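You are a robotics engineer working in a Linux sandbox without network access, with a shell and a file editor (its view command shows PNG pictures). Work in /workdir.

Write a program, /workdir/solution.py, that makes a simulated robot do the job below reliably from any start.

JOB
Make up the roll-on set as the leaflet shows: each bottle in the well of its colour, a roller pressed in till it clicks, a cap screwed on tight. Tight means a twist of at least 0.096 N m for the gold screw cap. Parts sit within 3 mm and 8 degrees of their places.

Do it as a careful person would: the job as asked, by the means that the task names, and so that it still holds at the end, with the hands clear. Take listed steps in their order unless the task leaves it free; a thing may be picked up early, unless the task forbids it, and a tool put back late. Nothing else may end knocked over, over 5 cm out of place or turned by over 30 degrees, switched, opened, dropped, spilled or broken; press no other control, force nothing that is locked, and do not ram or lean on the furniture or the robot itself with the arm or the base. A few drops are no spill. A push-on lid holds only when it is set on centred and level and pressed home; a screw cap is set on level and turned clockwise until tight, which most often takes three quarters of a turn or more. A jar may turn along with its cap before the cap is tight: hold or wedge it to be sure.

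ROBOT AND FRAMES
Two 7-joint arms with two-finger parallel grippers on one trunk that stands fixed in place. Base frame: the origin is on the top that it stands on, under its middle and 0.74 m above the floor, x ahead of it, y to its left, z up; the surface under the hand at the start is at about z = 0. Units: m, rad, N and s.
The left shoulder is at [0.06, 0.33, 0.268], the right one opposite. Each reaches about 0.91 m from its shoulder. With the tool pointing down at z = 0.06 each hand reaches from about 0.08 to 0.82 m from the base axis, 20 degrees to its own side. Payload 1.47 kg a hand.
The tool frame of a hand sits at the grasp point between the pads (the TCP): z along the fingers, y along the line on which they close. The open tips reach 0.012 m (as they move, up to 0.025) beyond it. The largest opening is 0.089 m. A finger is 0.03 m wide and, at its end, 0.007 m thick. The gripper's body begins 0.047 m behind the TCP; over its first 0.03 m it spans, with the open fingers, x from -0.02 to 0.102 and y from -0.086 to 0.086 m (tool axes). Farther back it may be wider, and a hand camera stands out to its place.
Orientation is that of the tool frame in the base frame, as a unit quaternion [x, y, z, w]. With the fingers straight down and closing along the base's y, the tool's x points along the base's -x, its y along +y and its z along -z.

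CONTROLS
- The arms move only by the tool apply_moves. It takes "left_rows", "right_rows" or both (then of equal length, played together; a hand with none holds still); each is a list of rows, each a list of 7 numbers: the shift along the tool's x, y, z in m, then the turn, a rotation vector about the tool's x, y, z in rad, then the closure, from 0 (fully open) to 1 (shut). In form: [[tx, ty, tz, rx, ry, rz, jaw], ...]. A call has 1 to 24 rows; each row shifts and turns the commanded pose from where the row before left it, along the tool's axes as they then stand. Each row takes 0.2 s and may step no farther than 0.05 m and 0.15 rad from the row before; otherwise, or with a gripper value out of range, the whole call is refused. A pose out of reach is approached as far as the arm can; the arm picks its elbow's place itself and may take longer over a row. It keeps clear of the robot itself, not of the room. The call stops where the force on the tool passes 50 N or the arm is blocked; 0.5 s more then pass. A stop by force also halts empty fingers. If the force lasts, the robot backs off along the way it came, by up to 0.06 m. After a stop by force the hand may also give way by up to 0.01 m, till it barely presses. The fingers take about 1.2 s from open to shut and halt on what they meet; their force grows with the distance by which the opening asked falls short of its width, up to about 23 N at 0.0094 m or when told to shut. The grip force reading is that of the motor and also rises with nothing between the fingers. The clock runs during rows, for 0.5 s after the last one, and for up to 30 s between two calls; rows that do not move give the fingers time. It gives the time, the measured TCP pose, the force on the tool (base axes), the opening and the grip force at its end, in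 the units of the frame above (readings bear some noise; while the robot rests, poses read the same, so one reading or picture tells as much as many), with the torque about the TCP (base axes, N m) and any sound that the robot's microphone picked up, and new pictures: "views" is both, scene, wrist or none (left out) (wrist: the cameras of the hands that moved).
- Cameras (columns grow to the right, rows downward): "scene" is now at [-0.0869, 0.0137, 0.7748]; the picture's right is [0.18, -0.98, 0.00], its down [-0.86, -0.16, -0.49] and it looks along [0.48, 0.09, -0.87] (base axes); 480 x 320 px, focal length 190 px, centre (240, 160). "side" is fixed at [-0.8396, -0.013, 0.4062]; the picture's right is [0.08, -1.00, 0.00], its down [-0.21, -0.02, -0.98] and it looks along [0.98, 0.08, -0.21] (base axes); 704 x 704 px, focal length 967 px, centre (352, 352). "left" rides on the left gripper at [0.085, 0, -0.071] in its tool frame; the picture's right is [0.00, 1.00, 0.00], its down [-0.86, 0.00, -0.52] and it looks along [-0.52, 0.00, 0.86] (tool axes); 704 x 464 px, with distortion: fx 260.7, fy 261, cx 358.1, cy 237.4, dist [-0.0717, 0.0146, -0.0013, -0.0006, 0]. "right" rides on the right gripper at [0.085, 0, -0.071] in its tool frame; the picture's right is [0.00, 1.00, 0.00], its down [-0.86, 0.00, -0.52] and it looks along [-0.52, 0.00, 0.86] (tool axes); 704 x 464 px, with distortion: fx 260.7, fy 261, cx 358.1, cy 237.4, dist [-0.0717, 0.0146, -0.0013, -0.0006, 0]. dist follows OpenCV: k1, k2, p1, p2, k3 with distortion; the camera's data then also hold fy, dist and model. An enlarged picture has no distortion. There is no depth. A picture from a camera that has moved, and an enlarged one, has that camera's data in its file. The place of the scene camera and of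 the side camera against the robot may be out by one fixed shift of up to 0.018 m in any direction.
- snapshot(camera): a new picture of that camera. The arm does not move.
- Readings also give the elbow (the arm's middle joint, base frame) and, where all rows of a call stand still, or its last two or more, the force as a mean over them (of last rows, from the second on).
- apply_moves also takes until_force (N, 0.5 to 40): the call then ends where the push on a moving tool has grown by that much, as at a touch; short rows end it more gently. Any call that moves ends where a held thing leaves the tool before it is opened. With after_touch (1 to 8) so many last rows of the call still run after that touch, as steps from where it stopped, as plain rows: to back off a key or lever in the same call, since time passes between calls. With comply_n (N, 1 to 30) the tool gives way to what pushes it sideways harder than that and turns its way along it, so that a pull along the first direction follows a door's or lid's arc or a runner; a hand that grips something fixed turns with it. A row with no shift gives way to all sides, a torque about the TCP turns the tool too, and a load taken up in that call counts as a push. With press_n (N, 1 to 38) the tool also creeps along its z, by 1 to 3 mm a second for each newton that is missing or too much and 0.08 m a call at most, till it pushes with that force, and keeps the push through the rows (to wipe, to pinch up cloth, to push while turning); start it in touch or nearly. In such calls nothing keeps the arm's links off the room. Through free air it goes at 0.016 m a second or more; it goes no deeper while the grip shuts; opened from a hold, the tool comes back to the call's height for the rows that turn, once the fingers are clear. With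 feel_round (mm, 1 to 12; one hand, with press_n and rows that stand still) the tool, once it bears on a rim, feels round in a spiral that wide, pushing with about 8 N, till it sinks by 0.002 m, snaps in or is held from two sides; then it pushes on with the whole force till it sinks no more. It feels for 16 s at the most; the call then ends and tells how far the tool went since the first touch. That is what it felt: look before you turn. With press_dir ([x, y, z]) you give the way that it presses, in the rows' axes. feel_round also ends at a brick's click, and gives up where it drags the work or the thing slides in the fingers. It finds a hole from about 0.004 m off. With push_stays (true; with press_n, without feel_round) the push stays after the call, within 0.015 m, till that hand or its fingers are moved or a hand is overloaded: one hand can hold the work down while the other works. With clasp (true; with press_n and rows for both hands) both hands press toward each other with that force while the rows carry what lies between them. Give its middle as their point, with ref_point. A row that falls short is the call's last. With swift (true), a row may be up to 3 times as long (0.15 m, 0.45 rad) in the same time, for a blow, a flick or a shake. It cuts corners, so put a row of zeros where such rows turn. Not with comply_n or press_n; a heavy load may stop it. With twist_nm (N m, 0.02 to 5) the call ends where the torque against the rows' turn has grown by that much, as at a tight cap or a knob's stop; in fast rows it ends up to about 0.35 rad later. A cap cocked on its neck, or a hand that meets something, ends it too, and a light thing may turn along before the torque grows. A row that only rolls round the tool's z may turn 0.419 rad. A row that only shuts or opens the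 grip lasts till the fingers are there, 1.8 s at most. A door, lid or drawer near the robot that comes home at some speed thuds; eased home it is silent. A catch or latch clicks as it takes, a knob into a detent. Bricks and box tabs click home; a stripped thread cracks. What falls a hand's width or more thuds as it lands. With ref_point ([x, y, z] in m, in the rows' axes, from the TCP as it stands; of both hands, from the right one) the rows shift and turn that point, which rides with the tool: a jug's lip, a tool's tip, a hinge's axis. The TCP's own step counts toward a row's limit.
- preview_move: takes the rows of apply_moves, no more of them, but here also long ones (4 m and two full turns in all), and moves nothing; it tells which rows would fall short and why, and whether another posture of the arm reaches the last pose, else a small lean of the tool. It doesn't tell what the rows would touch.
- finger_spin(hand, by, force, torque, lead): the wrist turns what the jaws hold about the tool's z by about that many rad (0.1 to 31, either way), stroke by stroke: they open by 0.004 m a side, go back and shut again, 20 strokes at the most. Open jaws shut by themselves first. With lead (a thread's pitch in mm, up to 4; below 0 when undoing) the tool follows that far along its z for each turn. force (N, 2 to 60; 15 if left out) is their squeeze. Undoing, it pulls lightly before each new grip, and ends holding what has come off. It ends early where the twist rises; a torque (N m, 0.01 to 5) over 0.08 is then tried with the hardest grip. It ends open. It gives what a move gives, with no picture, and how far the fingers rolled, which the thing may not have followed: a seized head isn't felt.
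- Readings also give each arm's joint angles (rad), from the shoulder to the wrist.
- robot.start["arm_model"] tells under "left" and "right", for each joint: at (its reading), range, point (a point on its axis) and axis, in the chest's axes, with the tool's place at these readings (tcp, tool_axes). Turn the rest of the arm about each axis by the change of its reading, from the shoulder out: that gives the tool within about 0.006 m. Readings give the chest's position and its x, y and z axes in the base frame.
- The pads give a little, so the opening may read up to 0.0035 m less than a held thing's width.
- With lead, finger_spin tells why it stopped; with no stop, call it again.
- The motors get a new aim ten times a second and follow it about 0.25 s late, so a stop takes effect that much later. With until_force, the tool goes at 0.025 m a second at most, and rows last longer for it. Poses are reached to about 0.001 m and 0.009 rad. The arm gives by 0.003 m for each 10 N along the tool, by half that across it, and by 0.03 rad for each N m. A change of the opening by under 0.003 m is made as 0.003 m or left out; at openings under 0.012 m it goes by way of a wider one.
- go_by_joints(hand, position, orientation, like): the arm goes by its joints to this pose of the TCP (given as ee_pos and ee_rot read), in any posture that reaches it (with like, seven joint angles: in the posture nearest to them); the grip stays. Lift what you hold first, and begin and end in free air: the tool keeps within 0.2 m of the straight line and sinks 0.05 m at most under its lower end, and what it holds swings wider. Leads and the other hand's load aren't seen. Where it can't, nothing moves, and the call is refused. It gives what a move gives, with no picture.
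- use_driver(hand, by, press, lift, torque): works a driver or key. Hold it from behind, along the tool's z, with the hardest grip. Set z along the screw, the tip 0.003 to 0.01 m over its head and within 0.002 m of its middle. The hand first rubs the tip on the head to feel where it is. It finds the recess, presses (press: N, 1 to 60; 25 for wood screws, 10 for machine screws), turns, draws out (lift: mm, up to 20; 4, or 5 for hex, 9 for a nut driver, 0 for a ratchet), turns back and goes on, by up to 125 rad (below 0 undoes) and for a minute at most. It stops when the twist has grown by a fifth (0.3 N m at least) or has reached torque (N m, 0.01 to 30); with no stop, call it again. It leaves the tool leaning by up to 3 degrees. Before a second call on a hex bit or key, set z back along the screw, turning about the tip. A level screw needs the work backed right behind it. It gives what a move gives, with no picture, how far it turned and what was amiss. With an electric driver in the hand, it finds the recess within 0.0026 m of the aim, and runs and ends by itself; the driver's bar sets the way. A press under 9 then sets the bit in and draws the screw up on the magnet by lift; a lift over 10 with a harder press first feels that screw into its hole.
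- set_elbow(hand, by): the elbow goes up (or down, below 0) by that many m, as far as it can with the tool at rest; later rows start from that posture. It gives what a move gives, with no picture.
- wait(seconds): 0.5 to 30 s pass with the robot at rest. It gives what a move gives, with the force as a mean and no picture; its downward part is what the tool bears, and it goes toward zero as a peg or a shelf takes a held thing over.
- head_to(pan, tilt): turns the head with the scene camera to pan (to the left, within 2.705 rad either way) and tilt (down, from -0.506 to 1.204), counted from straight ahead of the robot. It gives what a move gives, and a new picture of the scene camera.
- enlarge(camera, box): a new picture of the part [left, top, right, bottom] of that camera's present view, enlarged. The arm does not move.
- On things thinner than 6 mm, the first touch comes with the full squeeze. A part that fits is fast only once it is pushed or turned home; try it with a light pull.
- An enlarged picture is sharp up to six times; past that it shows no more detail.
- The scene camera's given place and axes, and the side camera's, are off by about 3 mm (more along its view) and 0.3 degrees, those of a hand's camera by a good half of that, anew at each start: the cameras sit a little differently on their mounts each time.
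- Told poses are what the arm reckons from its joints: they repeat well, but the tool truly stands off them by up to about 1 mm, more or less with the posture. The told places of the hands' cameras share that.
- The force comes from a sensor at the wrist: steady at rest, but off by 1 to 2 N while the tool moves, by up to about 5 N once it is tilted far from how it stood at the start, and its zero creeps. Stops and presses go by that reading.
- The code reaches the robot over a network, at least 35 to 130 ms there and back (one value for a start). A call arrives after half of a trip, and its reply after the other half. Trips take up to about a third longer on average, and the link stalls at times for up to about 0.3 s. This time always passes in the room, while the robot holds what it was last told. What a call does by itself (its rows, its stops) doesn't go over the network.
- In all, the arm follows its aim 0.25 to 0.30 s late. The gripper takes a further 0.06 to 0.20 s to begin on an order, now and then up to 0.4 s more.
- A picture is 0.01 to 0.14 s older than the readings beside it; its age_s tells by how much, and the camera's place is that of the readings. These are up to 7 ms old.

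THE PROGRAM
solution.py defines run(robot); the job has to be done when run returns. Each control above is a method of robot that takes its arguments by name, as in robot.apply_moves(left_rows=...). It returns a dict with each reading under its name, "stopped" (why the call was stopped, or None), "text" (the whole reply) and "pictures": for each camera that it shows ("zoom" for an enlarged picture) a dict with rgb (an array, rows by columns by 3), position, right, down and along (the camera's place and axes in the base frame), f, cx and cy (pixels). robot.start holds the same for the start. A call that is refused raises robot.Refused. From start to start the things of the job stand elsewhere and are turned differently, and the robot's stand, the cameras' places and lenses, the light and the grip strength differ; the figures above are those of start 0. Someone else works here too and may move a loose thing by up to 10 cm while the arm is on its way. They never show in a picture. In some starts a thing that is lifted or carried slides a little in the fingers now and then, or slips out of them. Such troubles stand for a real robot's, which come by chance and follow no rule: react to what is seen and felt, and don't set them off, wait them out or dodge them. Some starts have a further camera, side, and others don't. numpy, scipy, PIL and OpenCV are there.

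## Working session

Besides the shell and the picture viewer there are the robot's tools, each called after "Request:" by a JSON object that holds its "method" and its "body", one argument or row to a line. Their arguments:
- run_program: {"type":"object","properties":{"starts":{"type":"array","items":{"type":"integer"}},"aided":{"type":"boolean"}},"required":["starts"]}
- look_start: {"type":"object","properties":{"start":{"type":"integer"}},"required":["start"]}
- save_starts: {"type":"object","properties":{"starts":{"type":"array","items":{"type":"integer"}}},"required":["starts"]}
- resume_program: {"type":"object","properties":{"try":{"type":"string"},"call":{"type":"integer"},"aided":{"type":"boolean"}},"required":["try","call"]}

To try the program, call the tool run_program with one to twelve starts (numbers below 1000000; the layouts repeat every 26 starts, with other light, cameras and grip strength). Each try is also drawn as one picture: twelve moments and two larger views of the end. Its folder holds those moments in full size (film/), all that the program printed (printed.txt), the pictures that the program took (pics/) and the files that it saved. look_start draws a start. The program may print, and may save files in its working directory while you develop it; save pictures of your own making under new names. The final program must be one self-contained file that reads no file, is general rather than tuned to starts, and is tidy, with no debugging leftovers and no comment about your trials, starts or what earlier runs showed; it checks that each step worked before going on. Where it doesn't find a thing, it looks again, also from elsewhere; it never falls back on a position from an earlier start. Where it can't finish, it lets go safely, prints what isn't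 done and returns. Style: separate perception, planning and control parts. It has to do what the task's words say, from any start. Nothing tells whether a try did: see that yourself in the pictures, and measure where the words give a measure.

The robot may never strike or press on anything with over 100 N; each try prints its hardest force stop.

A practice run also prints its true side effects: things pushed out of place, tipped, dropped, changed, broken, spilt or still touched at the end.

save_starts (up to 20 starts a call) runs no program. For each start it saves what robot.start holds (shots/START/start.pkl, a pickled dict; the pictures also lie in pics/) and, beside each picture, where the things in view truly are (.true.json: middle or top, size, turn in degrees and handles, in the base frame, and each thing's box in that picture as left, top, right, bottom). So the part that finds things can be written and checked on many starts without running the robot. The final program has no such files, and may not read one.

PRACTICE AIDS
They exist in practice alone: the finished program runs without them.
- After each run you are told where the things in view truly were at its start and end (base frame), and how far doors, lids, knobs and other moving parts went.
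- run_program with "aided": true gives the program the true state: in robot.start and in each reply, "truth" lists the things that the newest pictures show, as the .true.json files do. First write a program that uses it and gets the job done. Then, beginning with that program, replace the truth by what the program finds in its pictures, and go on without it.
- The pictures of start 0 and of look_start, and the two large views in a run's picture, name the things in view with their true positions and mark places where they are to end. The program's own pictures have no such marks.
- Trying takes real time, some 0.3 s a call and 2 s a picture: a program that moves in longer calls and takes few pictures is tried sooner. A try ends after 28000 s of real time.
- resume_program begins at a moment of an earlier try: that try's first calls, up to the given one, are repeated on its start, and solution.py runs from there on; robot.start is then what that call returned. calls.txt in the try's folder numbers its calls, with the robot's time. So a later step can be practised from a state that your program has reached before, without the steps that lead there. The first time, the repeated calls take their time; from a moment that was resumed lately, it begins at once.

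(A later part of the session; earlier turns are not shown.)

View /workdir/dev/m1.png

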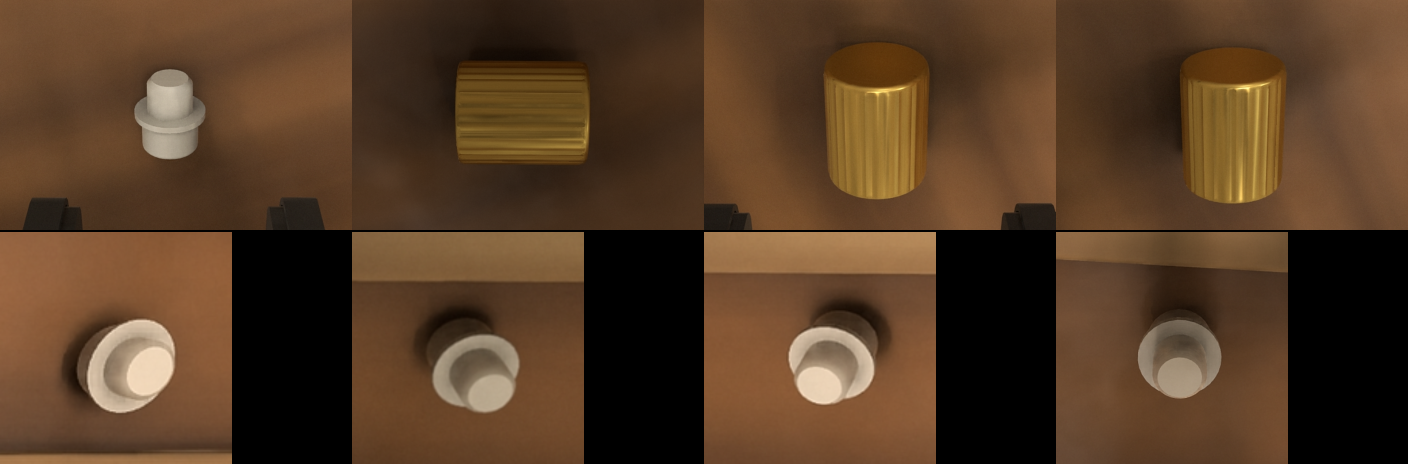

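```bash
cd /workdir; ls dev dev/src; wc -l dev/src/*.py; cat dev/build.sh; cat dev/log.py; cat dev/full.py
```

```text
dev:
build.sh
data.py
e1.py
e2.py
e3.py
e4.py
e5.py
e6.py
e7.py
e8.py
e9.py
fits.pkl
full.py
g1.py
held.py
kin0.py
log.py
m1.png
m2.png
mont.py
shapefit.py
sol.py
src
t1.py
t10.py
t11.py
t12.py
t13.py
t14.py
t15.py
t16.out
t16.py
t17.py
t18.py
t19.py
t2.py
t20.py
t21.py
t22.py
t23.py
t24.py
t25.py
t26.py
t27.py
t28.py
t29.py
t3.py
t30.py
t31.py
t32.py
t33.py
t4.py
t5.py
t6.py
t7.py
t8.py
t9.py
topview.py
vtools.py
worlds.pkl
xlib.py

dev/src:
10_geometry.py
20_models.py
30_view.py
32_find.py
34_parts.py
36_scene.py
40_arm.py
50_plan.py
60_control.py
70_job.py
75_fit.py
  146 dev/src/10_geometry.py
  110 dev/src/20_models.py
  226 dev/src/30_view.py
   68 dev/src/32_find.py
  155 dev/src/34_parts.py
   32 dev/src/36_scene.py
  268 dev/src/40_arm.py
  272 dev/src/50_plan.py
  194 dev/src/60_control.py
  205 dev/src/70_job.py
  158 dev/src/75_fit.py
 1834 total
#!/bin/bash
# usage: build.sh [extra dev files appended]
cd /workdir; cat dev/src/*.py > dev/sol.py; cat dev/sol.py "$@" > solution.py
import time, pickle
np.set_printoptions(precision=4,suppress=True,linewidth=200)
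T0=time.time(); RR=[None]
def note(*a):
    R=RR[0]
    with open('events.txt','a') as f: print('#%d t%.0f r%.0f'%(R.n,R.last['time'],time.time()-T0),*a,file=f)
class Logged:
    """dev: counts calls and prints stops and sounds"""
    def __init__(self,robot,verbose=False): self.r=robot; RR[0]=self; self.start=robot.start; self.Refused=robot.Refused; self.n=0; self.quiet=False; self.verbose=verbose; self.last=robot.start; self.truth=robot.start.get('truth')
    def __getattr__(self,name):
        f=getattr(self.r,name)
        def call(**k):
            try: rep=f(**k)
            except self.Refused as e:
                note('  refused',name,e)
                raise
            self.n+=1
            if 'time' in rep:
                self.last=rep; side=k.get('hand') or ('left' if 'left_rows' in k else 'right' if 'right_rows' in k else None)
                if side:
                    a={x:(np.round(v,3).tolist() if x in ('like','position') else np.round(np.sum(v,0)[:6],4).tolist()+[len(v),round(v[-1][6],2)] if 'rows' in x else v) for x,v in k.items() if x not in ('orientation','hand','press_dir')}
                    with open('trace.txt','a') as t: print(self.n,rep['time'],name,side,a,'->',rep[side+'_ee_pos'],rep[side+'_joint angles'],rep[side+'_ft_force'],rep[side+'_opening'],rep['stopped'] or '',file=t)
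            if rep.get('truth'): self.truth=rep['truth']
            snd=[l for l in rep['text'].split('\n') if 'sound' in l.lower() or 'hear' in l.lower()]
            if (rep.get('stopped') or snd) and not self.quiet: note('  %s: %s %s'%(name,(rep.get('stopped') or '').replace('; the commanded pose now lies on the row\'s line, as far along as the tool got','').replace('the force on the tool changed by as much as was asked','FORCE'),snd or ''))
            return rep
        return call
def things(R):
    t=R.truth; return t['things'] if isinstance(t,dict) else t
def true_near(R,p,word=''):
    T=[t for t in things(R) if word in t['name']]
    if not T: return None
    t=min(T,key=lambda t:norm(np.array(t['centre'])-p)); return (p-t['centre'])*1e3,t['tilt'],t['yaw']
def setup(robot):
    R=Logged(robot); hands={s:Hand(R,s) for s in OTHER}; A={s:h.arm for s,h in hands.items()}
    scene=Scene(A.values(),robot.start['head pan, tilt'][0]); P=Planner(A,scene); arms=Arms(hands,P); S=Surveyor(arms,P,scene); H=Handler(arms,P,scene,S)
    return R,hands,scene,P,arms,S,H
def bare_hand(robot,side):
    R=Logged(robot); h=Hand.__new__(Hand); h.robot,h.side=R,side; h.read(robot.start); h.aim=h.pose; h.asked_opening=0; h.load=None
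    return R,h
def tail(R): return ' | '.join(l for l in R.last['text'].split('\n') if not l.startswith(('left','right','chest','head','time')))

def checkpoint(R,hands,scene,name):
    parts=lambda L:[(p.colour,p.pose,p.flat) for p in L]
    st=dict(start=R.start,board=scene.board,wells=scene.wells,leaflet=scene.leaflet.pose,loose=parts(scene.loose),stacks=dict(scene.stacks),n=R.n,
        hands={s:dict(white=h.camera.white,offset=h.camera.offset,aim=h.aim,asked=h.asked_opening,load=h.load and (h.load.colour,h.load.pose)) for s,h in hands.items()})
    pickle.dump(st,open(f'ckpt_{name}.pkl','wb')); note('checkpoint',name,'call',R.n)
def restore(robot,path):
    st=pickle.load(open('/workdir/runs/'+path+'.pkl','rb'))
    class Shim:
        start=st['start']; Refused=robot.Refused
        def __getattr__(self,n): return getattr(robot,n)
    R,hands,scene,P,arms,S,H=setup(Shim()); R.n=st['n']
    scene.board,scene.wells,scene.leaflet=st['board'],st['wells'],Body('leaflet',LEAFLET,st['leaflet'])
    scene.loose=[Part(*p) for p in st['loose']]; scene.stacks={c:L if isinstance(L,int) else len(L) for c,L in st['stacks'].items()}
    rep=robot.start if 'left_ee_pos' in robot.start else R.wait(seconds=0.5)
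    for s,h in hands.items():
        d=st['hands'][s]; h.read(rep); h.camera.white,h.camera.offset,h.aim,h.asked_opening=d['white'],d['offset'],d['aim'],d['asked']; h.load=d['load'] and Part(*d['load']); h.load_width=h.opening
    return R,hands,scene,P,arms,S,H
def explain(P,hand,other,q):
    sp=P.space(hand.side,hand.spheres()); c,r=sp.occupied(q); oc,orr=P.space(other.side,other.spheres()).occupied(other.posture); out={}
    for b in P.scene.robot_bodies:
        d=b.distance(c[2:])-r[2:]; out[b.name+'%.0f'%np.sign(b.centre[1])]=(round(d.min()*1e3),int(d.argmin()+2))
    d=norm(c[:,None]-oc)-r[:,None]-orr; out['other']=(round(d.min()*1e3),[int(i) for i in np.unravel_index(d.argmin(),d.shape)])
    return out
import traceback
RESUME=None
def instrument(R,job):
    global fit_held
    def truth_of(part):
        if not R.truth: return None
        word=part.kind.name if part.kind is not BOTTLES else part.colour+' roll'
        T=[t for t in things(R) if word in t['name']]
        return min(T,key=lambda t:norm(np.array(t['centre'])-part.centre)) if T else None
    plain=fit_held; HELD=[]
    def fh(part,tool,views,freedom):
        got=plain(part,tool,views,freedom); t=truth_of(part); A=tool[:3,:3]
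        note('  held',part.name,len(views),'fit',got and ((got.centre-part.centre)@A*1e3).round(1),got and round(((got.axis-part.axis)@A)@np.cross(Y,part.axis@A)/DEG,1),
             'true',t and (((np.array(t['centre'])-part.centre)@A*1e3).round(1),t['tilt'],round(angle_between(part.axis,Z)/DEG)))
        HELD.append(dict(n=R.n,colour=part.colour,pose=part.pose,tool=tool,truth=t,views=len(views),openings={s:h.opening for s,h in job.hands.items()},poses={s:h.pose for s,h in job.hands.items()},cams={s:(h.camera.white,h.camera.offset) for s,h in job.hands.items()}))
        pickle.dump(HELD,open('held.pkl','wb'))
        return got
    fit_held=fh
    def wrap(cls,name,before=None,after=None):
        f=getattr(cls,name)
        def g(*a,**k):
            if before: before(*a,**k)
            r=f(*a,**k)
            if after: after(r,*a,**k)
            return r
        setattr(cls,name,g)
    G={}
    def lined(goal,F,hand,colour,*a):
        G['goal']=goal; t=truth_of(Part(colour,job.scene.well(colour))) if hand.load.kind is not BOTTLES else None
        note('  lined',hand.side,'well-true',t and ((to_world(goal,hand.load.centre)-t['centre'])[:2]*1e3).round(1),'dz %.1f'%((to_world(goal,hand.load.centre)[2]-job.scene.well(colour)[2,3]-a[0])*1e3))
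    wrap(Fitter,'line_up',after=lined)
    wrap(Hand,'press',after=lambda r,h,f,rows: note('   press',f,((h.pose[:3,3]-G['goal'][:3,3])@G['goal'][:3,:3]*(1e3,1e3,-1e3)).round(1),h.force,r))
    wrap(Hand,'spin',after=lambda r,h,*a: note('   spin',r,((h.pose[:3,3]-G['goal'][:3,3])*1e3).round(1)))
    wrap(Hand,'twist',after=lambda r,h,*a: note('   twist',round(r,3)))
    wrap(Handler,'take_up',before=lambda H,hand,pk: note(' pick',pk.part.name,pk.side,pk.use,pk.part.centre.round(3),'tilt %.0f flat %d cost %.1f open %.0f pitch %.0f lean %.0f'%(angle_between(pk.part.axis,Z)/DEG,pk.part.flat,pk.cost,pk.opening*1e3,angle_between(pk.hold[:3,2],-Z)/DEG,angle_between(pk.tool[:3,2],-Z)/DEG)),after=lambda r,H,hand,pk: note('  taken' if r else '  NOT AS THOUGHT',hand.opening))
    wrap(Handler,'lay_down',before=lambda H,hand: note(' lay down',hand.load.name))
    wrap(Surveyor,'survey',after=lambda r,S,colours,*a: note('surveyed',[(p.colour,p.centre.round(3).tolist(),round(angle_between(p.axis,Z)/DEG),int(p.flat)) for p in job.scene.loose if p.colour in colours]))
    def attempt(self,action,*arguments):
        if action in self.steps: checkpoint(R,job.hands,job.scene,str(R.n)); note('STEP',action.__name__,*arguments)
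        try: action(*arguments)
        except self.failures as trouble:
            print(f'#{R.n} Setback: {trouble}'); note('SETBACK',trouble,[f.name for f in traceback.extract_tb(trouble.__traceback__) if f.name not in 'g']); return False
        return True
    Job.attempt=attempt
def run(robot):
    if RESUME:
        R,hands,scene,P,arms,S,H=restore(robot,RESUME); job=Job(R)
        job.hands,job.scene,job.arms,job.surveyor,job.handler=hands,scene,arms,S,H; F=job.fitter=Fitter(arms,P,scene,H); job.steps=F.seat_bottle,F.press_roller,F.screw_cap
        S.first_survey=lambda: None
    else:
        R=Logged(robot); job=Job(R)
    instrument(R,job)
    job.do(); job.finish(); note('END'); print('real %.0f s'%(time.time()-T0))
```

```bash
cd /workdir; cat dev/src/00*.py dev/src/10_geometry.py dev/src/20_models.py dev/src/30_view.py 2>/dev/null
```

```text
"""Make up the roll-on set: bottles into their wells, rollers pressed in, caps screwed tight.

The file has five parts:
  GEOMETRY    poses, convex solids and the shapes of the things
  PERCEPTION  finding things in pictures by colour and outline
  PLANNING    arm kinematics, clearances, paths, grasps and hand-to-hand passes
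  CONTROL     the robot's calls
  JOB         the leaflet's steps, each with its checks and its ways to recover

Lengths are in metres; poses are 4 x 4 matrices in the base frame.
"""
import contextlib
import functools
import itertools
from dataclasses import dataclass, field, replace

import cv2
import numpy as np
from scipy.spatial import ConvexHull
from scipy.spatial.transform import Rotation

# ======================================================================================
# GEOMETRY
# ======================================================================================

MM = 1e-3
DEG = np.pi / 180
X, Y, Z = np.eye(3)


def norm(v):
    return np.linalg.norm(v, axis=-1)


def unit(v):
    v = np.asarray(v, float)
    return v / np.maximum(norm(v), 1e-12)[..., None]


def pose(position=(0, 0, 0), rotation=np.eye(3)):
    matrix = np.eye(4)
    matrix[:3, :3], matrix[:3, 3] = rotation, position
    return matrix


def turn(axis, angle):
    return Rotation.from_rotvec(np.multiply(axis, angle)).as_matrix()


def frame(z, toward_x):
    """The rotation with this z axis whose x axis points as near to `toward_x` as it can."""
    z = unit(z)
    x = unit(toward_x - z * np.dot(toward_x, z))
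    return np.column_stack([x, np.cross(z, x), z])


def heading(angle):
    return np.array([np.cos(angle), np.sin(angle), 0.0])


def inverse(matrix):
    return pose(-matrix[:3, :3].T @ matrix[:3, 3], matrix[:3, :3].T)


def to_world(matrix, points):
    return np.asarray(points) @ matrix[:3, :3].T + matrix[:3, 3]


def to_local(matrix, points):
    return (np.asarray(points) - matrix[:3, 3]) @ matrix[:3, :3]


def shifted(matrix, offset):
    return pose(matrix[:3, 3] + offset, matrix[:3, :3])


def angle_between(a, b):
    return np.arccos(np.clip(np.dot(unit(a), unit(b)), -1, 1))


def rotation_between(a, b):
    """The rotation vector, in the axes of pose `a`, that turns it like pose `b`."""
    return Rotation.from_matrix(a[:3, :3].T @ b[:3, :3]).as_rotvec()


def between(a, b, share):
    position = a[:3, 3] + share * (b[:3, 3] - a[:3, 3])
    return pose(position, a[:3, :3] @ turn(rotation_between(a, b), share))


class Solid:
    """A rigid shape: a union of convex pieces, each given by its corner points."""

    def __init__(self, *pieces):
        hulls = [ConvexHull(piece) for piece in pieces]
        self.pieces = [hull.points[hull.vertices] for hull in hulls]
        self.planes = [np.unique(hull.equations.round(6), axis=0) for hull in hulls]
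        self.corners = np.vstack(self.pieces)
        self.low, self.high = self.corners.min(0), self.corners.max(0)

    def distance(self, points):
        """Signed distance of points from the solid; far out, that from its bounding box."""
        beyond = np.maximum(self.low - points, points - self.high)
        distance = norm(np.maximum(beyond, 0)) + np.minimum(beyond.max(-1), 0)
        near = distance < 0.4 * (self.high - self.low).max()
        if near.any() and (len(self.planes) > 1 or len(self.planes[0]) > 6):
            by_piece = [(points[near] @ p[:, :3].T + p[:, 3]).max(-1) for p in self.planes]
            distance[near] = np.maximum(distance[near], np.min(by_piece, axis=0))
        return distance


@dataclass(eq=False)
class Body:
    """A solid at a pose."""
    name: str
    solid: Solid
    pose: np.ndarray

    @property
    def centre(self):
        return self.pose[:3, 3]

    @property
    def axis(self):
        return self.pose[:3, 2]

    def distance(self, points):
        return self.solid.distance(to_local(self.pose, points))


def block(x, y, z):
    """Corners of a box that spans these ranges, given in mm."""
    return np.array(list(itertools.product(x, y, z)), float) * MM


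def lathe(*profile, sides=32):
    """Corners of a body turned about z from (radius, height) pairs, given in mm."""
    angles = np.arange(sides) * 2 * np.pi / sides
    return np.array([(r * np.cos(a), r * np.sin(a), z) for r, z in profile for a in angles]) * MM


def square(*profile):
    """Corners of a square body from (half width, height) pairs, given in mm."""
    return np.vstack([block((-h, h), (-h, h), (z,)) for h, z in profile])


# --- The parts. Each has its origin at its middle and its z axis toward its top. ---

BOTTLE = Solid(square((14.1, -33), (14.1, 18.2), (11.8, 21.3)), lathe((9.2, 21), (9.2, 32.5), (8.7, 33)))
ROLLER_SHELL = Solid(lathe((4.6, -12), (5.65, -10.3), (5.65, -3)), lathe((9, -3), (9, -1.4)),
                     lathe((7.1, -1.4), (7.1, 7), (6, 8.1)))
ROLLER = Solid(*ROLLER_SHELL.pieces, lathe(*[(5 * np.cos(a), 7 + 5 * np.sin(a)) for a in np.linspace(0.2, 1.5, 5)]))
FLANGE_UNDERSIDE = -3 * MM
CAP = Solid(lathe((12.5, -16), (13, -15.5), (13, 15.2), (12.2, 16)))


@dataclass(frozen=True, eq=False)
class Kind:
    """A kind of part.

    `shell` is the portion that shows its colour, and `rests` are the tilts at which it can lie or stand.
    The hand that fits it holds it from the top down to the height `upper`; a hand that passes it on
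    holds it from the bottom up to `lower`. `widths` are those of its upper, lower and widest portion.
    """
    name: str
    solid: Solid
    shell: Solid
    rests: tuple
    round: bool
    upper: float
    lower: float
    widths: tuple

    @property
    def length(self):
        return 2 * self.solid.high[2]


BOTTLES = Kind("bottle", BOTTLE, BOTTLE, (0, 90 * DEG), False, 2 * MM, -3 * MM, (0.028, 0.028, 0.028))
ROLLERS = Kind("roller", ROLLER, ROLLER_SHELL, (0, 100.5 * DEG, 180 * DEG), True, -1 * MM, -4.3 * MM, (0.014, 0.011, 0.018))
CAPS = Kind("cap", CAP, CAP, (0, 90 * DEG, 180 * DEG), True, -1 * MM, -4.5 * MM, (0.026, 0.026, 0.026))
OIL_COLOURS = ("red", "green", "blue", "purple")
KIND_OF_COLOUR = {**dict.fromkeys(OIL_COLOURS, BOTTLES), "pale": ROLLERS, "gold": CAPS}


class Part(Body):
    """A part of the set. Its colour tells its kind; `flat` says that it rests on a level surface."""

    def __init__(self, colour, at, flat=False):
        self.colour, self.kind, self.flat = colour, KIND_OF_COLOUR[colour], flat
        super().__init__(f"{colour} {self.kind.name}", self.kind.solid, at)


# --- The board, in its own frame: origin on the table, x along the wells, y to the front. ---

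BOARD_TOP = 0.009
RACK_TOP = 0.021
STAND_TOP = 0.039
WELL_PITCH = 0.064
WELL_FLOOR = 0.019
ROLLER_HOME = 0.036
CAP_LOOSE = 0.044
CAP_HOME = 0.038
THREAD_PITCH = 0.003
WELL_OFFSETS = WELL_PITCH * np.array([-1.5, -0.5, 0.5, 1.5])
WELL_FRAME = Solid(square((22.75, -0.05), (22.75, 0.05)))
FURNITURE = {
    "table": Solid(block((-600, 605), (-400, 445), (-100, 0))),
    "board": Solid(block((-360, 360), (-75, 75), (-20, 9))),
    "stand": Solid(block((-135, 135), (-38, 38), (0, 39))),
    "near rack": Solid(block((-270, -170), (23, 57), (0, 21))),
    "far rack": Solid(block((170, 270), (23, 57), (0, 21))),
    "back wall": Solid(block((-2000, 2000), (-600, -400), (-100, 2000))),
    "shelf": Solid(block((-1000, 600), (-400, -110), (730, 1200))),
    "shelf brackets": Solid(block((-1000, 600), (-400, -290), (650, 1200))),
    "headroom": Solid(block((-2000, 2000), (-2000, 2000), (760, 1200))),
    "chair": Solid(block((-1100, -620), (-400, -280), (-700, 230))),
    "end wall": Solid(block((602, 800), (-2000, 2000), (-100, 2000))),
}

# --- The leaflet on its easel: origin at the middle of its foot, y to the front. ---

LEAFLET_FOOT = Solid(np.vstack([block((-210, 210), (0,), (0, 2)), block((-210, 210), (-57,), (100,))]))
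LEAFLET = Solid(np.vstack([block((-210, 210), (0, -193), (0, 2)), block((-210, 210), (-152,), (265,))]))
UNSEEN = Solid(block((150, 1500), (-1500, 1500), (-100, 268)))

# --- The robot's own fixed parts; the mast turns with the head. ---

MAST = Solid(lathe((50, 0), (50, 47), (43, 90), sides=12), block((-100, 70), (-31, 31), (88, 118)),
             np.vstack([block((-19, 19), (-19, 19), (110,)), block((-145, -100), (-22, 22), (760,))]))
ARM_FOOT = Solid(lathe((65, 0), (65, 10), sides=12), lathe((50, 0), (50, 160), (62, 230), (62, 330), sides=12))

# --- The gripper, in the tool frame. ---

FULL_OPENING = 0.0888
FINGER_HALF_WIDTH = 0.015
CAMERA_MOUNT = pose((0.085, 0, -0.071), frame([-0.5177, 0, 0.8556], Y))


def tip_reach(opening):
    """How far the fingertips stand beyond the TCP: the fingers swing on links."""
    return np.sqrt(0.0535 ** 2 - ((opening - 0.0179) / 2) ** 2) - 0.028


def finger_plate(inner, outer, half_width, end):
    """Corners of a finger's plate with its rounded end, in mm from the pad's face and from the tip."""
    arc = [(half_width - 3.4 * (1 - np.cos(a)), end - 3.4 * (1 - np.sin(a))) for a in np.linspace(0, np.pi / 2, 5)]
    return np.array([(side * x, y, z) for x, z in arc + [(half_width, -36)] for side in (-1, 1) for y in (inner, outer)]) * MM


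def fingers(opening):
    """The two fingers at this opening: pad, plate and backing bar of each."""
    one = [finger_plate(0.3, 2.5, 14.55, -1.6), finger_plate(2.5, 7.55, 15, 0), block((-7, 7), (7.55, 14.5), (-45, -9.2))]
    return Solid(*[(piece + (0, opening / 2, tip_reach(opening))) * (1, side, 1) for side in (-1, 1) for piece in one])


# ======================================================================================
# PERCEPTION
# ======================================================================================

# A pixel has a colour where all of its margins are positive. After white balance, warm is
# log(red / green), yellow is log(green / blue), and light is log(green / the picture's usual green).
COLOUR_MARGINS = {
    "red": lambda warm, yellow, light: (warm - 0.58, 0.55 * warm - yellow + 0.05, yellow + 0.25, light + warm + 0.6),
    "green": lambda warm, yellow, light: (-warm - 0.22, yellow - 0.05, light + 1.4),
    "blue": lambda warm, yellow, light: (-yellow - 0.3, -warm + 0.02, light - yellow + 0.9),
    "purple": lambda warm, yellow, light: (-yellow - 0.25, warm - 0.1, light - yellow + 0.9),
    "gold": lambda warm, yellow, light: (yellow - 1.3 * warm - 0.2, warm + 0.12, light + 0.2 + yellow),
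    "pale": lambda warm, yellow, light: (0.105 - warm, warm + 0.12, 0.19 - np.abs(yellow), light + 0.2),
    "grey": lambda warm, yellow, light: (0.35 - warm - yellow, 0.09 - warm + 0.4 * yellow, yellow + 0.1),
    "black": lambda warm, yellow, light: (-0.35 - light - 1.5 * warm,),
}
# Shaded and slanted faces take on the wood's hue. They count where they join a patch of the plain colour.
FAINT_MARGINS = {
    "red": lambda warm, yellow, light: (warm - 0.45 * yellow - 0.27, warm - 0.25, yellow + 0.25),
    "green": lambda warm, yellow, light: (0.4 * yellow - 0.08 - warm, 0.03 - warm, yellow - 0.03),
    "blue": lambda warm, yellow, light: (-yellow - 0.06, 0.25 - warm),
    "purple": lambda warm, yellow, light: (warm - yellow - 0.2, 0.05 - yellow, 0.1 - yellow - 0.4 * warm, warm),
    "pale": lambda warm, yellow, light: (0.35 - warm - yellow, 0.09 - warm + 0.4 * yellow, yellow + 0.1, light + 0.55),
}


@dataclass
class Camera:
    """What is known of a hand's camera: the colour of white in it, and how far it sits off its told place."""
    white: np.ndarray = field(default_factory=lambda: np.array([189.0, 170.0, 148.0]))
    offset: np.ndarray = field(default_factory=lambda: np.zeros(3))


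class View:
    """A picture without lens distortion, with the place it was taken from and the bodies that screen it."""

    def __init__(self, picture, camera):
        self.f, self.middle = picture["f"], np.array([picture["cx"], picture["cy"]]) - 0.5
        self.rgb = np.ascontiguousarray(picture["rgb"])
        if picture.get("dist") is not None:
            told, plain = (np.array([[self.f, 0, self.middle[0]], [0, fy, self.middle[1]], [0, 0, 1]])
                           for fy in (picture["fy"], self.f))
            self.rgb = cv2.undistort(self.rgb, told, np.array(picture["dist"], float), None, plain)
        axes = Rotation.from_matrix(np.column_stack([picture["right"], picture["down"], picture["along"]]))
        self.tool = pose(picture["position"], axes.as_matrix()) @ inverse(CAMERA_MOUNT)
        self.pose = self.tool @ shifted(CAMERA_MOUNT, camera.offset)
        self.white, self.size = camera.white, np.array(self.rgb.shape[1::-1])
        self.masks, self.screens = {}, []

    @property
    def eye(self):
        return self.pose[:3, 3]

    def project(self, points):
        local = to_local(self.pose, points)
        return self.middle + self.f * local[..., :2] / np.maximum(local[..., 2:], 0.01)

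    def pixel_size(self, point):
        return max(to_local(self.pose, point)[2], 0.01) / self.f

    def on_level(self, pixels, height):
        """Where the rays through these pixels meet a level plane."""
        rays = (np.asarray(pixels, float) - self.middle) / self.f @ self.pose[:3, :2].T + self.pose[:3, 2]
        return self.eye + rays * (height - self.eye[2]) / np.minimum(rays[..., 2:], -1e-3)

    def shows(self, pixels, border=0):
        return ((pixels >= border) & (pixels <= self.size - 1 - border)).all(-1)

    def unscreened(self, points):
        rays = points + np.linspace(0, 0.08, 30)[:, None, None] * unit(self.eye - points)
        clear = np.ones(len(points), bool)
        for screen in self.screens:
            clear &= screen.distance(rays).min(0) > -0.2 * MM
        return clear

    def logs(self):
        """The logarithms of the smoothed, white-balanced picture."""
        smooth = cv2.GaussianBlur(self.rgb.astype(np.float32), (0, 0), 1.0 if self.f > 400 else 0.6)
        return np.log(smooth / self.white.astype(np.float32) + 0.012)

    def mask(self, colour):
        """The patches of a colour, with their holes filled."""
        if colour not in self.masks:
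            red, green, blue = cv2.split(self.logs())
            wood = (red - green)[::4, ::4] > 0.12
            usual = np.median(green[::4, ::4][wood]) if wood.mean() > 0.05 else -0.8
            hues = red - green, green - blue, green - usual
            mask = (np.min(COLOUR_MARGINS[colour](*hues), axis=0) > 0).astype(np.uint8)
            if colour in FAINT_MARGINS and self.f > 400:
                _, labels = cv2.connectedComponents(mask | (np.min(FAINT_MARGINS[colour](*hues), axis=0) > 0))
                plain = np.bincount(labels.ravel(), mask.ravel()) > 0.3 * np.bincount(labels.ravel())
                mask |= plain[labels]
            if self.f > 400:
                mask = cv2.morphologyEx(cv2.medianBlur(mask, 3), cv2.MORPH_CLOSE, np.ones((3, 3)))
            patches = cv2.findContours(mask, cv2.RETR_EXTERNAL, cv2.CHAIN_APPROX_SIMPLE)[0]
            filled = [patch for patch in patches if colour != "pale" or cv2.contourArea(patch) < 0.1 * mask.size]
            self.masks[colour] = cv2.drawContours(mask, filled, -1, 255, cv2.FILLED) | mask * 255
        return self.masks[colour]

    def covered(self, bodies, margin=0):
        """The pixels that these bodies cover, widened by a margin in pixels."""
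        mask = np.zeros(self.rgb.shape[:2], np.uint8)
        for body in bodies:
            for piece in body.solid.pieces:
                points = to_world(body.pose, piece)
                if to_local(self.pose, points)[:, 2].max() > 0.01:
                    cv2.fillConvexPoly(mask, cv2.convexHull(self.project(points).round().astype(np.int32)), 1)
        return cv2.dilate(mask, np.ones((2 * margin + 1,) * 2)) > 0


def sample(image, pixels):
    return cv2.remap(image, pixels.astype(np.float32), None, cv2.INTER_LINEAR, borderMode=cv2.BORDER_REPLICATE)


def outline(view, solid, at, count=70):
    """Points on a solid's outline in a view, with their pixels and outward normals."""
    polygons = []
    for piece in solid.pieces:
        points = to_world(at, piece)
        pixels = view.project(points)
        ring = cv2.convexHull(pixels.astype(np.float32), returnPoints=False)[:, 0]
        ring = np.append(ring, ring[0])
        edges = np.diff(pixels[ring], axis=0)
        lengths = np.maximum(norm(edges), 1e-9)
        polygons.append((points[ring], pixels[ring[:-1]], edges[:, ::-1] * (1, -1) / lengths[:, None], lengths))
    spacing = max(polygon[3].sum() for polygon in polygons) / count
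    found = []
    for i, (corners, _, normals, lengths) in enumerate(polygons):
        ends = np.cumsum(lengths)
        along = np.arange(spacing / 2, ends[-1], spacing)
        edge = np.searchsorted(ends, along)
        points = corners[edge + 1] + ((ends[edge] - along) / lengths[edge])[:, None] * (corners[edge] - corners[edge + 1])
        pixels, outside = view.project(points), np.ones(len(points), bool)
        for _, starts, others, _ in polygons[:i] + polygons[i + 1:]:
            outside &= (pixels @ others.T - (starts * others).sum(1)).max(1) > 0.1 * spacing
        found.append((points[outside], pixels[outside], normals[edge[outside]]))
    return [np.vstack(column) for column in zip(*found)]


def nearest_edges(mask, pixels, normals, reach):
    """Along each normal, how far out the mask ends, and how cleanly; `reach` is in pixels."""
    steps, width = 10, 3
    spacing = max(reach / steps, 0.8)
    offsets = (np.arange(-steps - width, steps + width) + 0.5) * spacing
    profiles = sample(mask, pixels[:, None] + offsets[:, None] * normals[:, None]) / 255
    sums = np.hstack([np.zeros((len(pixels), 1)), np.cumsum(profiles, axis=1)])
    inside, outside = sums[:, width:-width] - sums[:, :-2 * width], sums[:, 2 * width:] - sums[:, width:-width]
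    places = np.arange(-steps, steps + 1)
    best = np.argmax((inside - outside) * np.exp(-0.5 * (places / steps) ** 2), axis=1)
    inside, outside = (side[np.arange(len(pixels)), best] for side in (inside, outside))
    return (places[best] + inside + outside - width) * spacing, np.maximum(inside - outside, 0) / width


@dataclass
class Fit:
    """A fitted pose, and in each view the share of its visible outline that lies on edges of the mask."""
    pose: np.ndarray
    shares: list

    @property
    def share(self):
        return float(np.mean(self.shares))


def fit(sightings, guess, spread, reaches, axes=np.eye(3)):
    """Move a pose until outlines match the masks.

    Each sighting is (view, colour, solid). `spread` is how far the pose may be from the guess, as
    three shifts and three turns along `axes`; `reaches` is how far each round looks for edges.
    Each view may be off sideways as a whole, the more the farther away it is, and its mask may be a
    little too wide or too narrow.
    """
    at, slips, slack = guess, np.zeros((len(sightings), 3)), []
    for view, _, _ in sightings:
        sideways = 0.15 * MM + 0.003 * abs(norm(view.eye - guess[:3, 3]) - 0.12)
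        slack += [sideways, sideways, view.pixel_size(guess[:3, 3])]
    stiffness = np.r_[spread, slack] ** -2.0
    for reach in reaches:
        strain = np.r_[(at[:3, 3] - guess[:3, 3]) @ axes, guess[:3, :3] @ rotation_between(guess, at) @ axes, slips.ravel()]
        matrix, pull, shares = np.diag(stiffness), -stiffness * strain, []
        for i, (view, colour, solid) in enumerate(sightings):
            size = view.pixel_size(at[:3, 3])
            points, pixels, normals = outline(view, solid, at)
            pixels = pixels + (slips[i, :2] + slips[i, 2] * normals) / size
            misses, clarity = nearest_edges(view.mask(colour), pixels, normals, reach / size)
            misses = misses * size
            tolerance = max(0.35 * reach, 0.8 * size)
            seen = view.shows(pixels, 2) & view.unscreened(points)
            weights = seen * clarity ** 2 / (1 + (misses / tolerance) ** 2) ** 2
            matches = seen * (clarity > 0.5) * np.exp(-0.5 * (misses / (1.5 * tolerance)) ** 2)
            shares.append(matches.sum() / max(seen.sum(), (0.3 if view.screens else 0.8) * len(seen)))
            across = np.column_stack([normals, -(normals * (pixels - view.middle)).sum(1) / view.f]) @ view.pose[:3, :3].T
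            slopes = np.zeros((len(points), len(stiffness)))
            slopes[:, :6] = np.hstack([across @ axes, np.cross(points - at[:3, 3], across) @ axes])
            slopes[:, 6 + 3 * i:9 + 3 * i] = np.column_stack([normals, np.ones(len(normals))])
            weights = weights * 12 / len(points) / (0.1 * reach + 0.3 * size) ** 2
            matrix += slopes.T * weights @ slopes
            pull += slopes.T * weights @ misses
        step = np.linalg.solve(matrix, pull)
        at = pose(at[:3, 3] + axes @ step[:3], turn(axes @ step[3:6], 1) @ at[:3, :3])
        slips += step[6:].reshape(-1, 3)
    return Fit(at, shares)


def spread(shift, turning):
    """How far a pose may move: three shifts in mm and three turns in degrees."""
    return np.r_[np.broadcast_to(shift, 3) * MM, np.broadcast_to(turning, 3) * DEG]


ROUGH = np.array([12, 10, 7, 5, 3]) * MM
FINE = np.array([5, 3, 2, 1.5, 1.2, 1.2]) * MM


def patches(view, colour, hidden=None):
    """The pixels of each patch of a colour."""
    mask = view.mask(colour) if hidden is None else view.mask(colour) * ~hidden
    _, labels, stats, _ = cv2.connectedComponentsWithStats(mask)
    return [np.argwhere(labels == label)[:, ::-1] for label in np.flatnonzero(stats[1:, cv2.CC_STAT_AREA] > 20) + 1]


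def facing_area(view, point, pixels):
    """The area, square to the line of sight at a point, that so many pixels cover."""
    local = to_local(view.pose, point)
    return pixels * (local[2] / view.f) ** 2 * local[2] / norm(local)
```

```bash
cd /workdir; cat dev/src/32_find.py dev/src/34_parts.py dev/src/36_scene.py
```

```text
def well_frame(offset):
    return Solid(WELL_FRAME.corners + (offset, 0, 0))


def find_stand(view):
    """The board's pose and each colour's offset along it, from the row of four coloured well frames."""
    spots = []
    for colour in OIL_COLOURS:
        found = [(view.on_level(patch.mean(0), STAND_TOP), len(patch)) for patch in patches(view, colour)]
        sized = [(facing_area(view, point, area), point) for point, area in found]
        sized = sorted((pair for pair in sized if 0.0006 < pair[0] < 0.003), key=lambda pair: -pair[0])
        spots.append([point for _, point in sized[:5]])
    best, least = None, 0.006
    for row in itertools.product(*spots):
        row = np.array(row)
        middle = row.mean(0)
        along = np.linalg.svd(row - middle)[2][0]
        along = along if np.cross(Z, along) @ middle < 0 else -along
        offsets = WELL_OFFSETS[np.argsort(np.argsort(row @ along))]
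        miss = norm(middle + np.outer(offsets, along) - row).max()
        if miss < least:
            best, least = (pose(middle * (1, 1, 0), frame(Z, along)), dict(zip(OIL_COLOURS, offsets))), miss
    return best


def refine_stand(views, board, wells, close=False):
    """The board's pose from its well frames; a close view also tells how its height and level stand to the arm."""
    sightings = [(view, colour, well_frame(offset)) for view in views for colour, offset in wells.items()]
    freedom = spread((10, 10, 1.5), (0.25, 0.25, 5)) if close else spread((30, 30, 0.01), (0.01, 0.01, 10))
    found = fit(sightings, shifted(board, STAND_TOP * Z), freedom, np.r_[ROUGH, FINE[:5 if close else 2]])
    return Fit(found.pose @ pose(-STAND_TOP * Z), found.shares)


def white_of(view, board):
    """The colour of the stand's white marble in a view."""
    rim = [(u, v, STAND_TOP) for u in np.linspace(-0.13, 0.13, 60) for v in (-0.033, -0.029, 0.029, 0.033)]
    pixels = view.project(to_world(board, rim))
    colours = sample(view.rgb, pixels[view.shows(pixels)][None])[0].astype(float)
    return np.median(colours[colours.sum(1) >= np.median(colours.sum(1))], axis=0)


def find_leaflet(views, board):
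    """The leaflet, from where its pale sheet ends against the wood behind the board."""
    foot = np.array([(x, 0, 0) for x in np.linspace(-0.2, 0.2, 21)])
    sides = np.array([(x, -0.57 * z, z) for x in (-0.21, 0.21) for z in np.linspace(0.01, 0.08, 6)])
    inward = np.vstack([np.tile((0, -0.004, 0.007), (len(foot), 1)), -0.008 * np.sign(sides[:, :1]) * X])
    edge = np.vstack([foot, sides])
    grid = np.array(list(itertools.product(np.arange(-0.2, 0.2, 0.008), np.arange(-0.3, -0.07, 0.006), [0])))
    best, most = None, 0
    for yaw in np.arange(-20, 21, 2) * DEG:
        scores = np.zeros(len(grid))
        for view, side in itertools.product(views, (1, -1)):
            pixels = view.project(to_world(board, grid[:, None] + (edge + side * inward) @ turn(Z, yaw).T))
            scores += side * (sample(view.mask("pale"), pixels) * view.shows(pixels)).mean(1)
        if scores.max() > most:
            best, most = board @ pose(grid[scores.argmax()], turn(Z, yaw)), scores.max()
    if best is None:
        return None
    found = fit([(view, "pale", LEAFLET_FOOT) for view in views], best, spread((30, 30, 0.01), (0.01, 0.01, 10)), np.r_[ROUGH, FINE[:2]])
    return Body("leaflet", LEAFLET, found.pose) if max(found.shares) > 0.15 else None


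def camera_offset(view, opening):
    """How far the camera sits from its told place, judged by where it shows the fingertips."""
    found = fit([(view, "black", fingers(opening))], view.tool, spread(10, 0.01), np.r_[ROUGH[2:], FINE], view.tool[:3, :3])
    return -to_local(view.tool, found.pose[:3, 3]), found.share


GOOD_SHARE = 0.6


def spots(view, colour, board, known):
    """The pixel of each patch on the table that could be a part of this colour and is none of the known bodies."""
    kind, hidden, found = KIND_OF_COLOUR[colour], view.covered(known, margin=2), []
    if kind is not BOTTLES:
        hidden |= cv2.dilate(np.max([view.mask(oil) for oil in OIL_COLOURS], axis=0), np.ones((5, 5))) > 0
    for patch in patches(view, colour, hidden):
        middle = patch.mean(0)
        point = view.on_level(middle, 0.02)
        size = facing_area(view, point, len(patch)) / (kind.widths[2] * kind.length)
        if FURNITURE["table"].distance(to_local(board, point[None]))[0] > 0.021 or not 0.25 < size < 4:
            continue
        if kind is BOTTLES or size < 1.6:
            found.append(middle)
        else:
            along = (patch - middle) @ np.linalg.eigh(np.cov(patch.T))[1][:, 1]
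            found += [patch[side * along > 0].mean(0) for side in (-1, 1)]
    return found


def resting_height(kind, rotation):
    return -(kind.solid.corners @ rotation[2]).min()


def resting_rotations(kind):
    """Ways in which a part can stand or lie, spaced closely enough for a fit to reach those between."""
    for tilt in kind.rests:
        if abs(np.sin(tilt)) > 0.1:
            yaws = np.arange(0, 180 if kind is CAPS else 360, 45)
        else:
            yaws = (0,) if kind.round else (0, 30, 60)
        yield from (turn(Z, yaw * DEG) @ turn(Y, tilt) for yaw in yaws)


def loose_spread(kind, shift, turning):
    """The spread of a pose along the part's own axes; a round part need not turn about its axis."""
    return spread(shift, (turning, turning, 0.01 if kind.round else turning))


def look_alikes(kind, at):
    """Poses whose outline may pass for that of the given one."""
    level = frame(at[:3, 2], X + 0.1 * Z if abs(at[2, 2]) > 0.9 else Z)[:, 1]
    yield from (pose(at[:3, 3], turn(level, angle * DEG) @ at[:3, :3]) for angle in (-25, 25))
    if kind is BOTTLES:
        yield at @ pose(rotation=turn(Z, 45 * DEG))
        yield at @ pose((0, 0, -0.011), turn(X, np.pi))
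    if kind is ROLLERS:
        yield at @ pose((0, 0, -0.004), turn(X, np.pi))


def improved(kind, sightings, found):
    """The best fit among a given one and those that start from its look-alikes."""
    for _ in range(3):
        others = [fit(sightings, at, loose_spread(kind, 8, 20), np.r_[ROUGH[2:4], FINE], at[:3, :3])
                  for at in look_alikes(kind, found.pose)]
        best = max(others, key=lambda other: other.share)
        if best.share < found.share + 0.015:
            break
        found = best
    return found


def identify(colour, view, pixel, views, board):
    """The part that makes a patch at a pixel of one view, fitted in the views that show its place; or None."""
    kind, place = KIND_OF_COLOUR[colour], view.on_level(pixel, 0.02)
    views = [other for other in views if other.shows(other.project(place), 0.02 / other.pixel_size(place))]
    sightings = [(other, colour, kind.shell) for other in views]
    if not sightings:
        return None
    fits = []
    for rotation in resting_rotations(kind):
        guess = pose(view.on_level(pixel, resting_height(kind, rotation) + BOARD_TOP / 2), rotation)
        fits.append(fit(sightings, guess, spread((20, 20, 6), (15, 15, 40)), ROUGH))
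    fits = [fit(sightings, rough.pose, loose_spread(kind, 6, 20), FINE, rough.pose[:3, :3])
            for rough in sorted(fits, key=lambda rough: -rough.share)[:4]]
    best = max(fits, key=lambda found: found.share)
    best = improved(kind, sightings, best) if best.share > 0.35 else best
    if best.share < GOOD_SHARE and max(best.shares) < GOOD_SHARE + 0.15:
        return None
    return right_way_round(at_rest(Part(colour, best.pose), sightings, best.share, board), views)


def at_rest(part, sightings, share, board):
    """The part laid flat on the surface under it, if the views agree with that; else as it is."""
    kind, tilt = part.kind, angle_between(part.axis, Z)
    rest = min(kind.rests, key=lambda rest: abs(rest - tilt))
    standing = abs(np.sin(rest)) < 0.1
    axis = np.cos(rest) * Z + np.sin(rest) * unit(part.axis * (1, 1, 0))
    rotation = frame(axis, part.pose[:3, 0] if standing else Z)
    under = to_local(board, part.centre * (1, 1, 0))[None]
    level = max(solid.high[2] for name, solid in FURNITURE.items() if name == "table" or solid.distance(under)[0] < 1e-6)
    height = level + resting_height(kind, rotation)
    if kind is ROLLERS and rest == 0 and level == RACK_TOP:
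        height = level - FLANGE_UNDERSIDE
    if abs(rest - tilt) > (15 if standing else 7) * DEG or abs(height - part.centre[2]) > 6 * MM:
        return part
    found = fit(sightings, pose((*part.centre[:2], height), rotation), flat_spread(3), FINE)
    return Part(part.colour, found.pose, flat=True) if found.share > share - (0.12 if standing else 0.05) else part


def flat_spread(shift):
    return spread((shift, shift, 0.3), (0.3, 0.3, 10))


def right_way_round(part, views):
    """A cap's outline is the same from both ends: turn it so that its open end is where the views show it."""
    if part.kind is CAPS and sum(mouth_evidence(view, part.pose) for view in views) < 0:
        return Part(part.colour, part.pose @ pose(rotation=turn(X, np.pi)), part.flat)
    return part


def mouth_evidence(view, cap):
    """How much a view speaks for the cap's open end being where its pose has it (below 0: against)."""
    toward = unit(to_local(cap, view.eye))[2]
    angles = np.linspace(0, 2 * np.pi, 40, endpoint=False)
    rings = np.array([[(r * np.cos(a), r * np.sin(a), np.sign(toward) * CAP.high[2]) for a in angles] for r in (8 * MM, 11 * MM)])
    pixels = view.project(to_world(cap, rings))
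    if not view.shows(pixels).all() or (sample(view.mask("gold"), pixels[1:]) > 0).mean() < 0.7:
        return 0.0
    inner, rim = sample(view.logs(), pixels)
    contrast = np.percentile(norm(inner - rim), 60)
    return -toward * abs(toward) * np.clip(np.log(contrast / 0.45 + 1e-3), -1, 1)


def refit(part, view):
    """The part as a close view shows it, or None if it is not where it was."""
    freedom = flat_spread(3) if part.flat else spread((2.5, 2.5, 2), 4)
    found = fit([(view, part.colour, part.kind.shell)], part.pose, freedom, FINE)
    if found.share < GOOD_SHARE or norm(found.pose[:3, 3] - part.centre) > 5 * MM:
        return None
    return Part(part.colour, found.pose, part.flat)


def fit_held(part, tool, views, freedom):
    """A part that a tool holds, as the views show it; or None. It may have slid or swung between the pads."""
    sightings = [(view, "grey" if part.kind is ROLLERS else part.colour, part.kind.shell) for view in views]
    found = fit(sightings, part.pose, freedom, np.r_[ROUGH[2:], FINE], tool[:3, :3])
    return Part(part.colour, found.pose) if min(found.shares) > 0.45 else None


def find_parts(colours, stations, board, known):
    """The parts of these colours; each station is a wide view and the enlarged views taken with it."""
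    parts = []
    for colour, (wide, _), _ in itertools.product(colours, stations, range(2)):
        for pixel in spots(wide, colour, board, known + parts):
            place = wide.on_level(pixel, 0.02)
            views = [min(zooms, key=lambda zoom: norm(zoom.project(place) - zoom.size / 2)) for _, zooms in stations if zooms]
            part = identify(colour, wide, pixel, views, board)
            if part and all(other.distance(part.centre[None])[0] > 0.003 for other in known + parts if isinstance(other, Part)):
                parts.append(part)
    return parts


class Scene:
    """What is known of the table: the furniture, the loose parts and how many parts are fitted in each well."""

    def __init__(self, arms, head_pan):
        self.robot_bodies = [Body("mast", MAST, pose(rotation=turn(Z, head_pan)))] + [arm.foot for arm in arms]
        self.board, self.wells = None, {}
        self.leaflet = Body("unseen things", UNSEEN, np.eye(4))
        self.loose = []
        self.stacks = dict.fromkeys(OIL_COLOURS, 0)

    def furniture(self):
        if self.board is None:
            return [self.leaflet, *self.robot_bodies]
        return [Body(name, solid, self.board) for name, solid in FURNITURE.items()] + [self.leaflet, *self.robot_bodies]

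    def fitted(self):
        return [Part(colour, self.well(oil) @ pose(height * Z)) for oil, count in self.stacks.items()
                for colour, height in ((oil, 0), ("pale", ROLLER_HOME), ("gold", CAP_HOME))[:count]]

    def bodies(self, but=None):
        return self.furniture() + self.fitted() + [part for part in self.loose if part is not but]

    def known(self):
        """The bodies that stay put and whose colours could be taken for those of a loose part."""
        frames = [Body("well frame", well_frame(offset), shifted(self.board, STAND_TOP * Z)) for offset in self.wells.values()]
        return frames + [Body("stand", FURNITURE["stand"], self.board), self.leaflet, *self.robot_bodies, *self.fitted()]

    def well(self, colour):
        """The pose of a bottle that stands in the well of a colour."""
        return self.board @ pose((self.wells[colour], 0, WELL_FLOOR + BOTTLES.length / 2))
```

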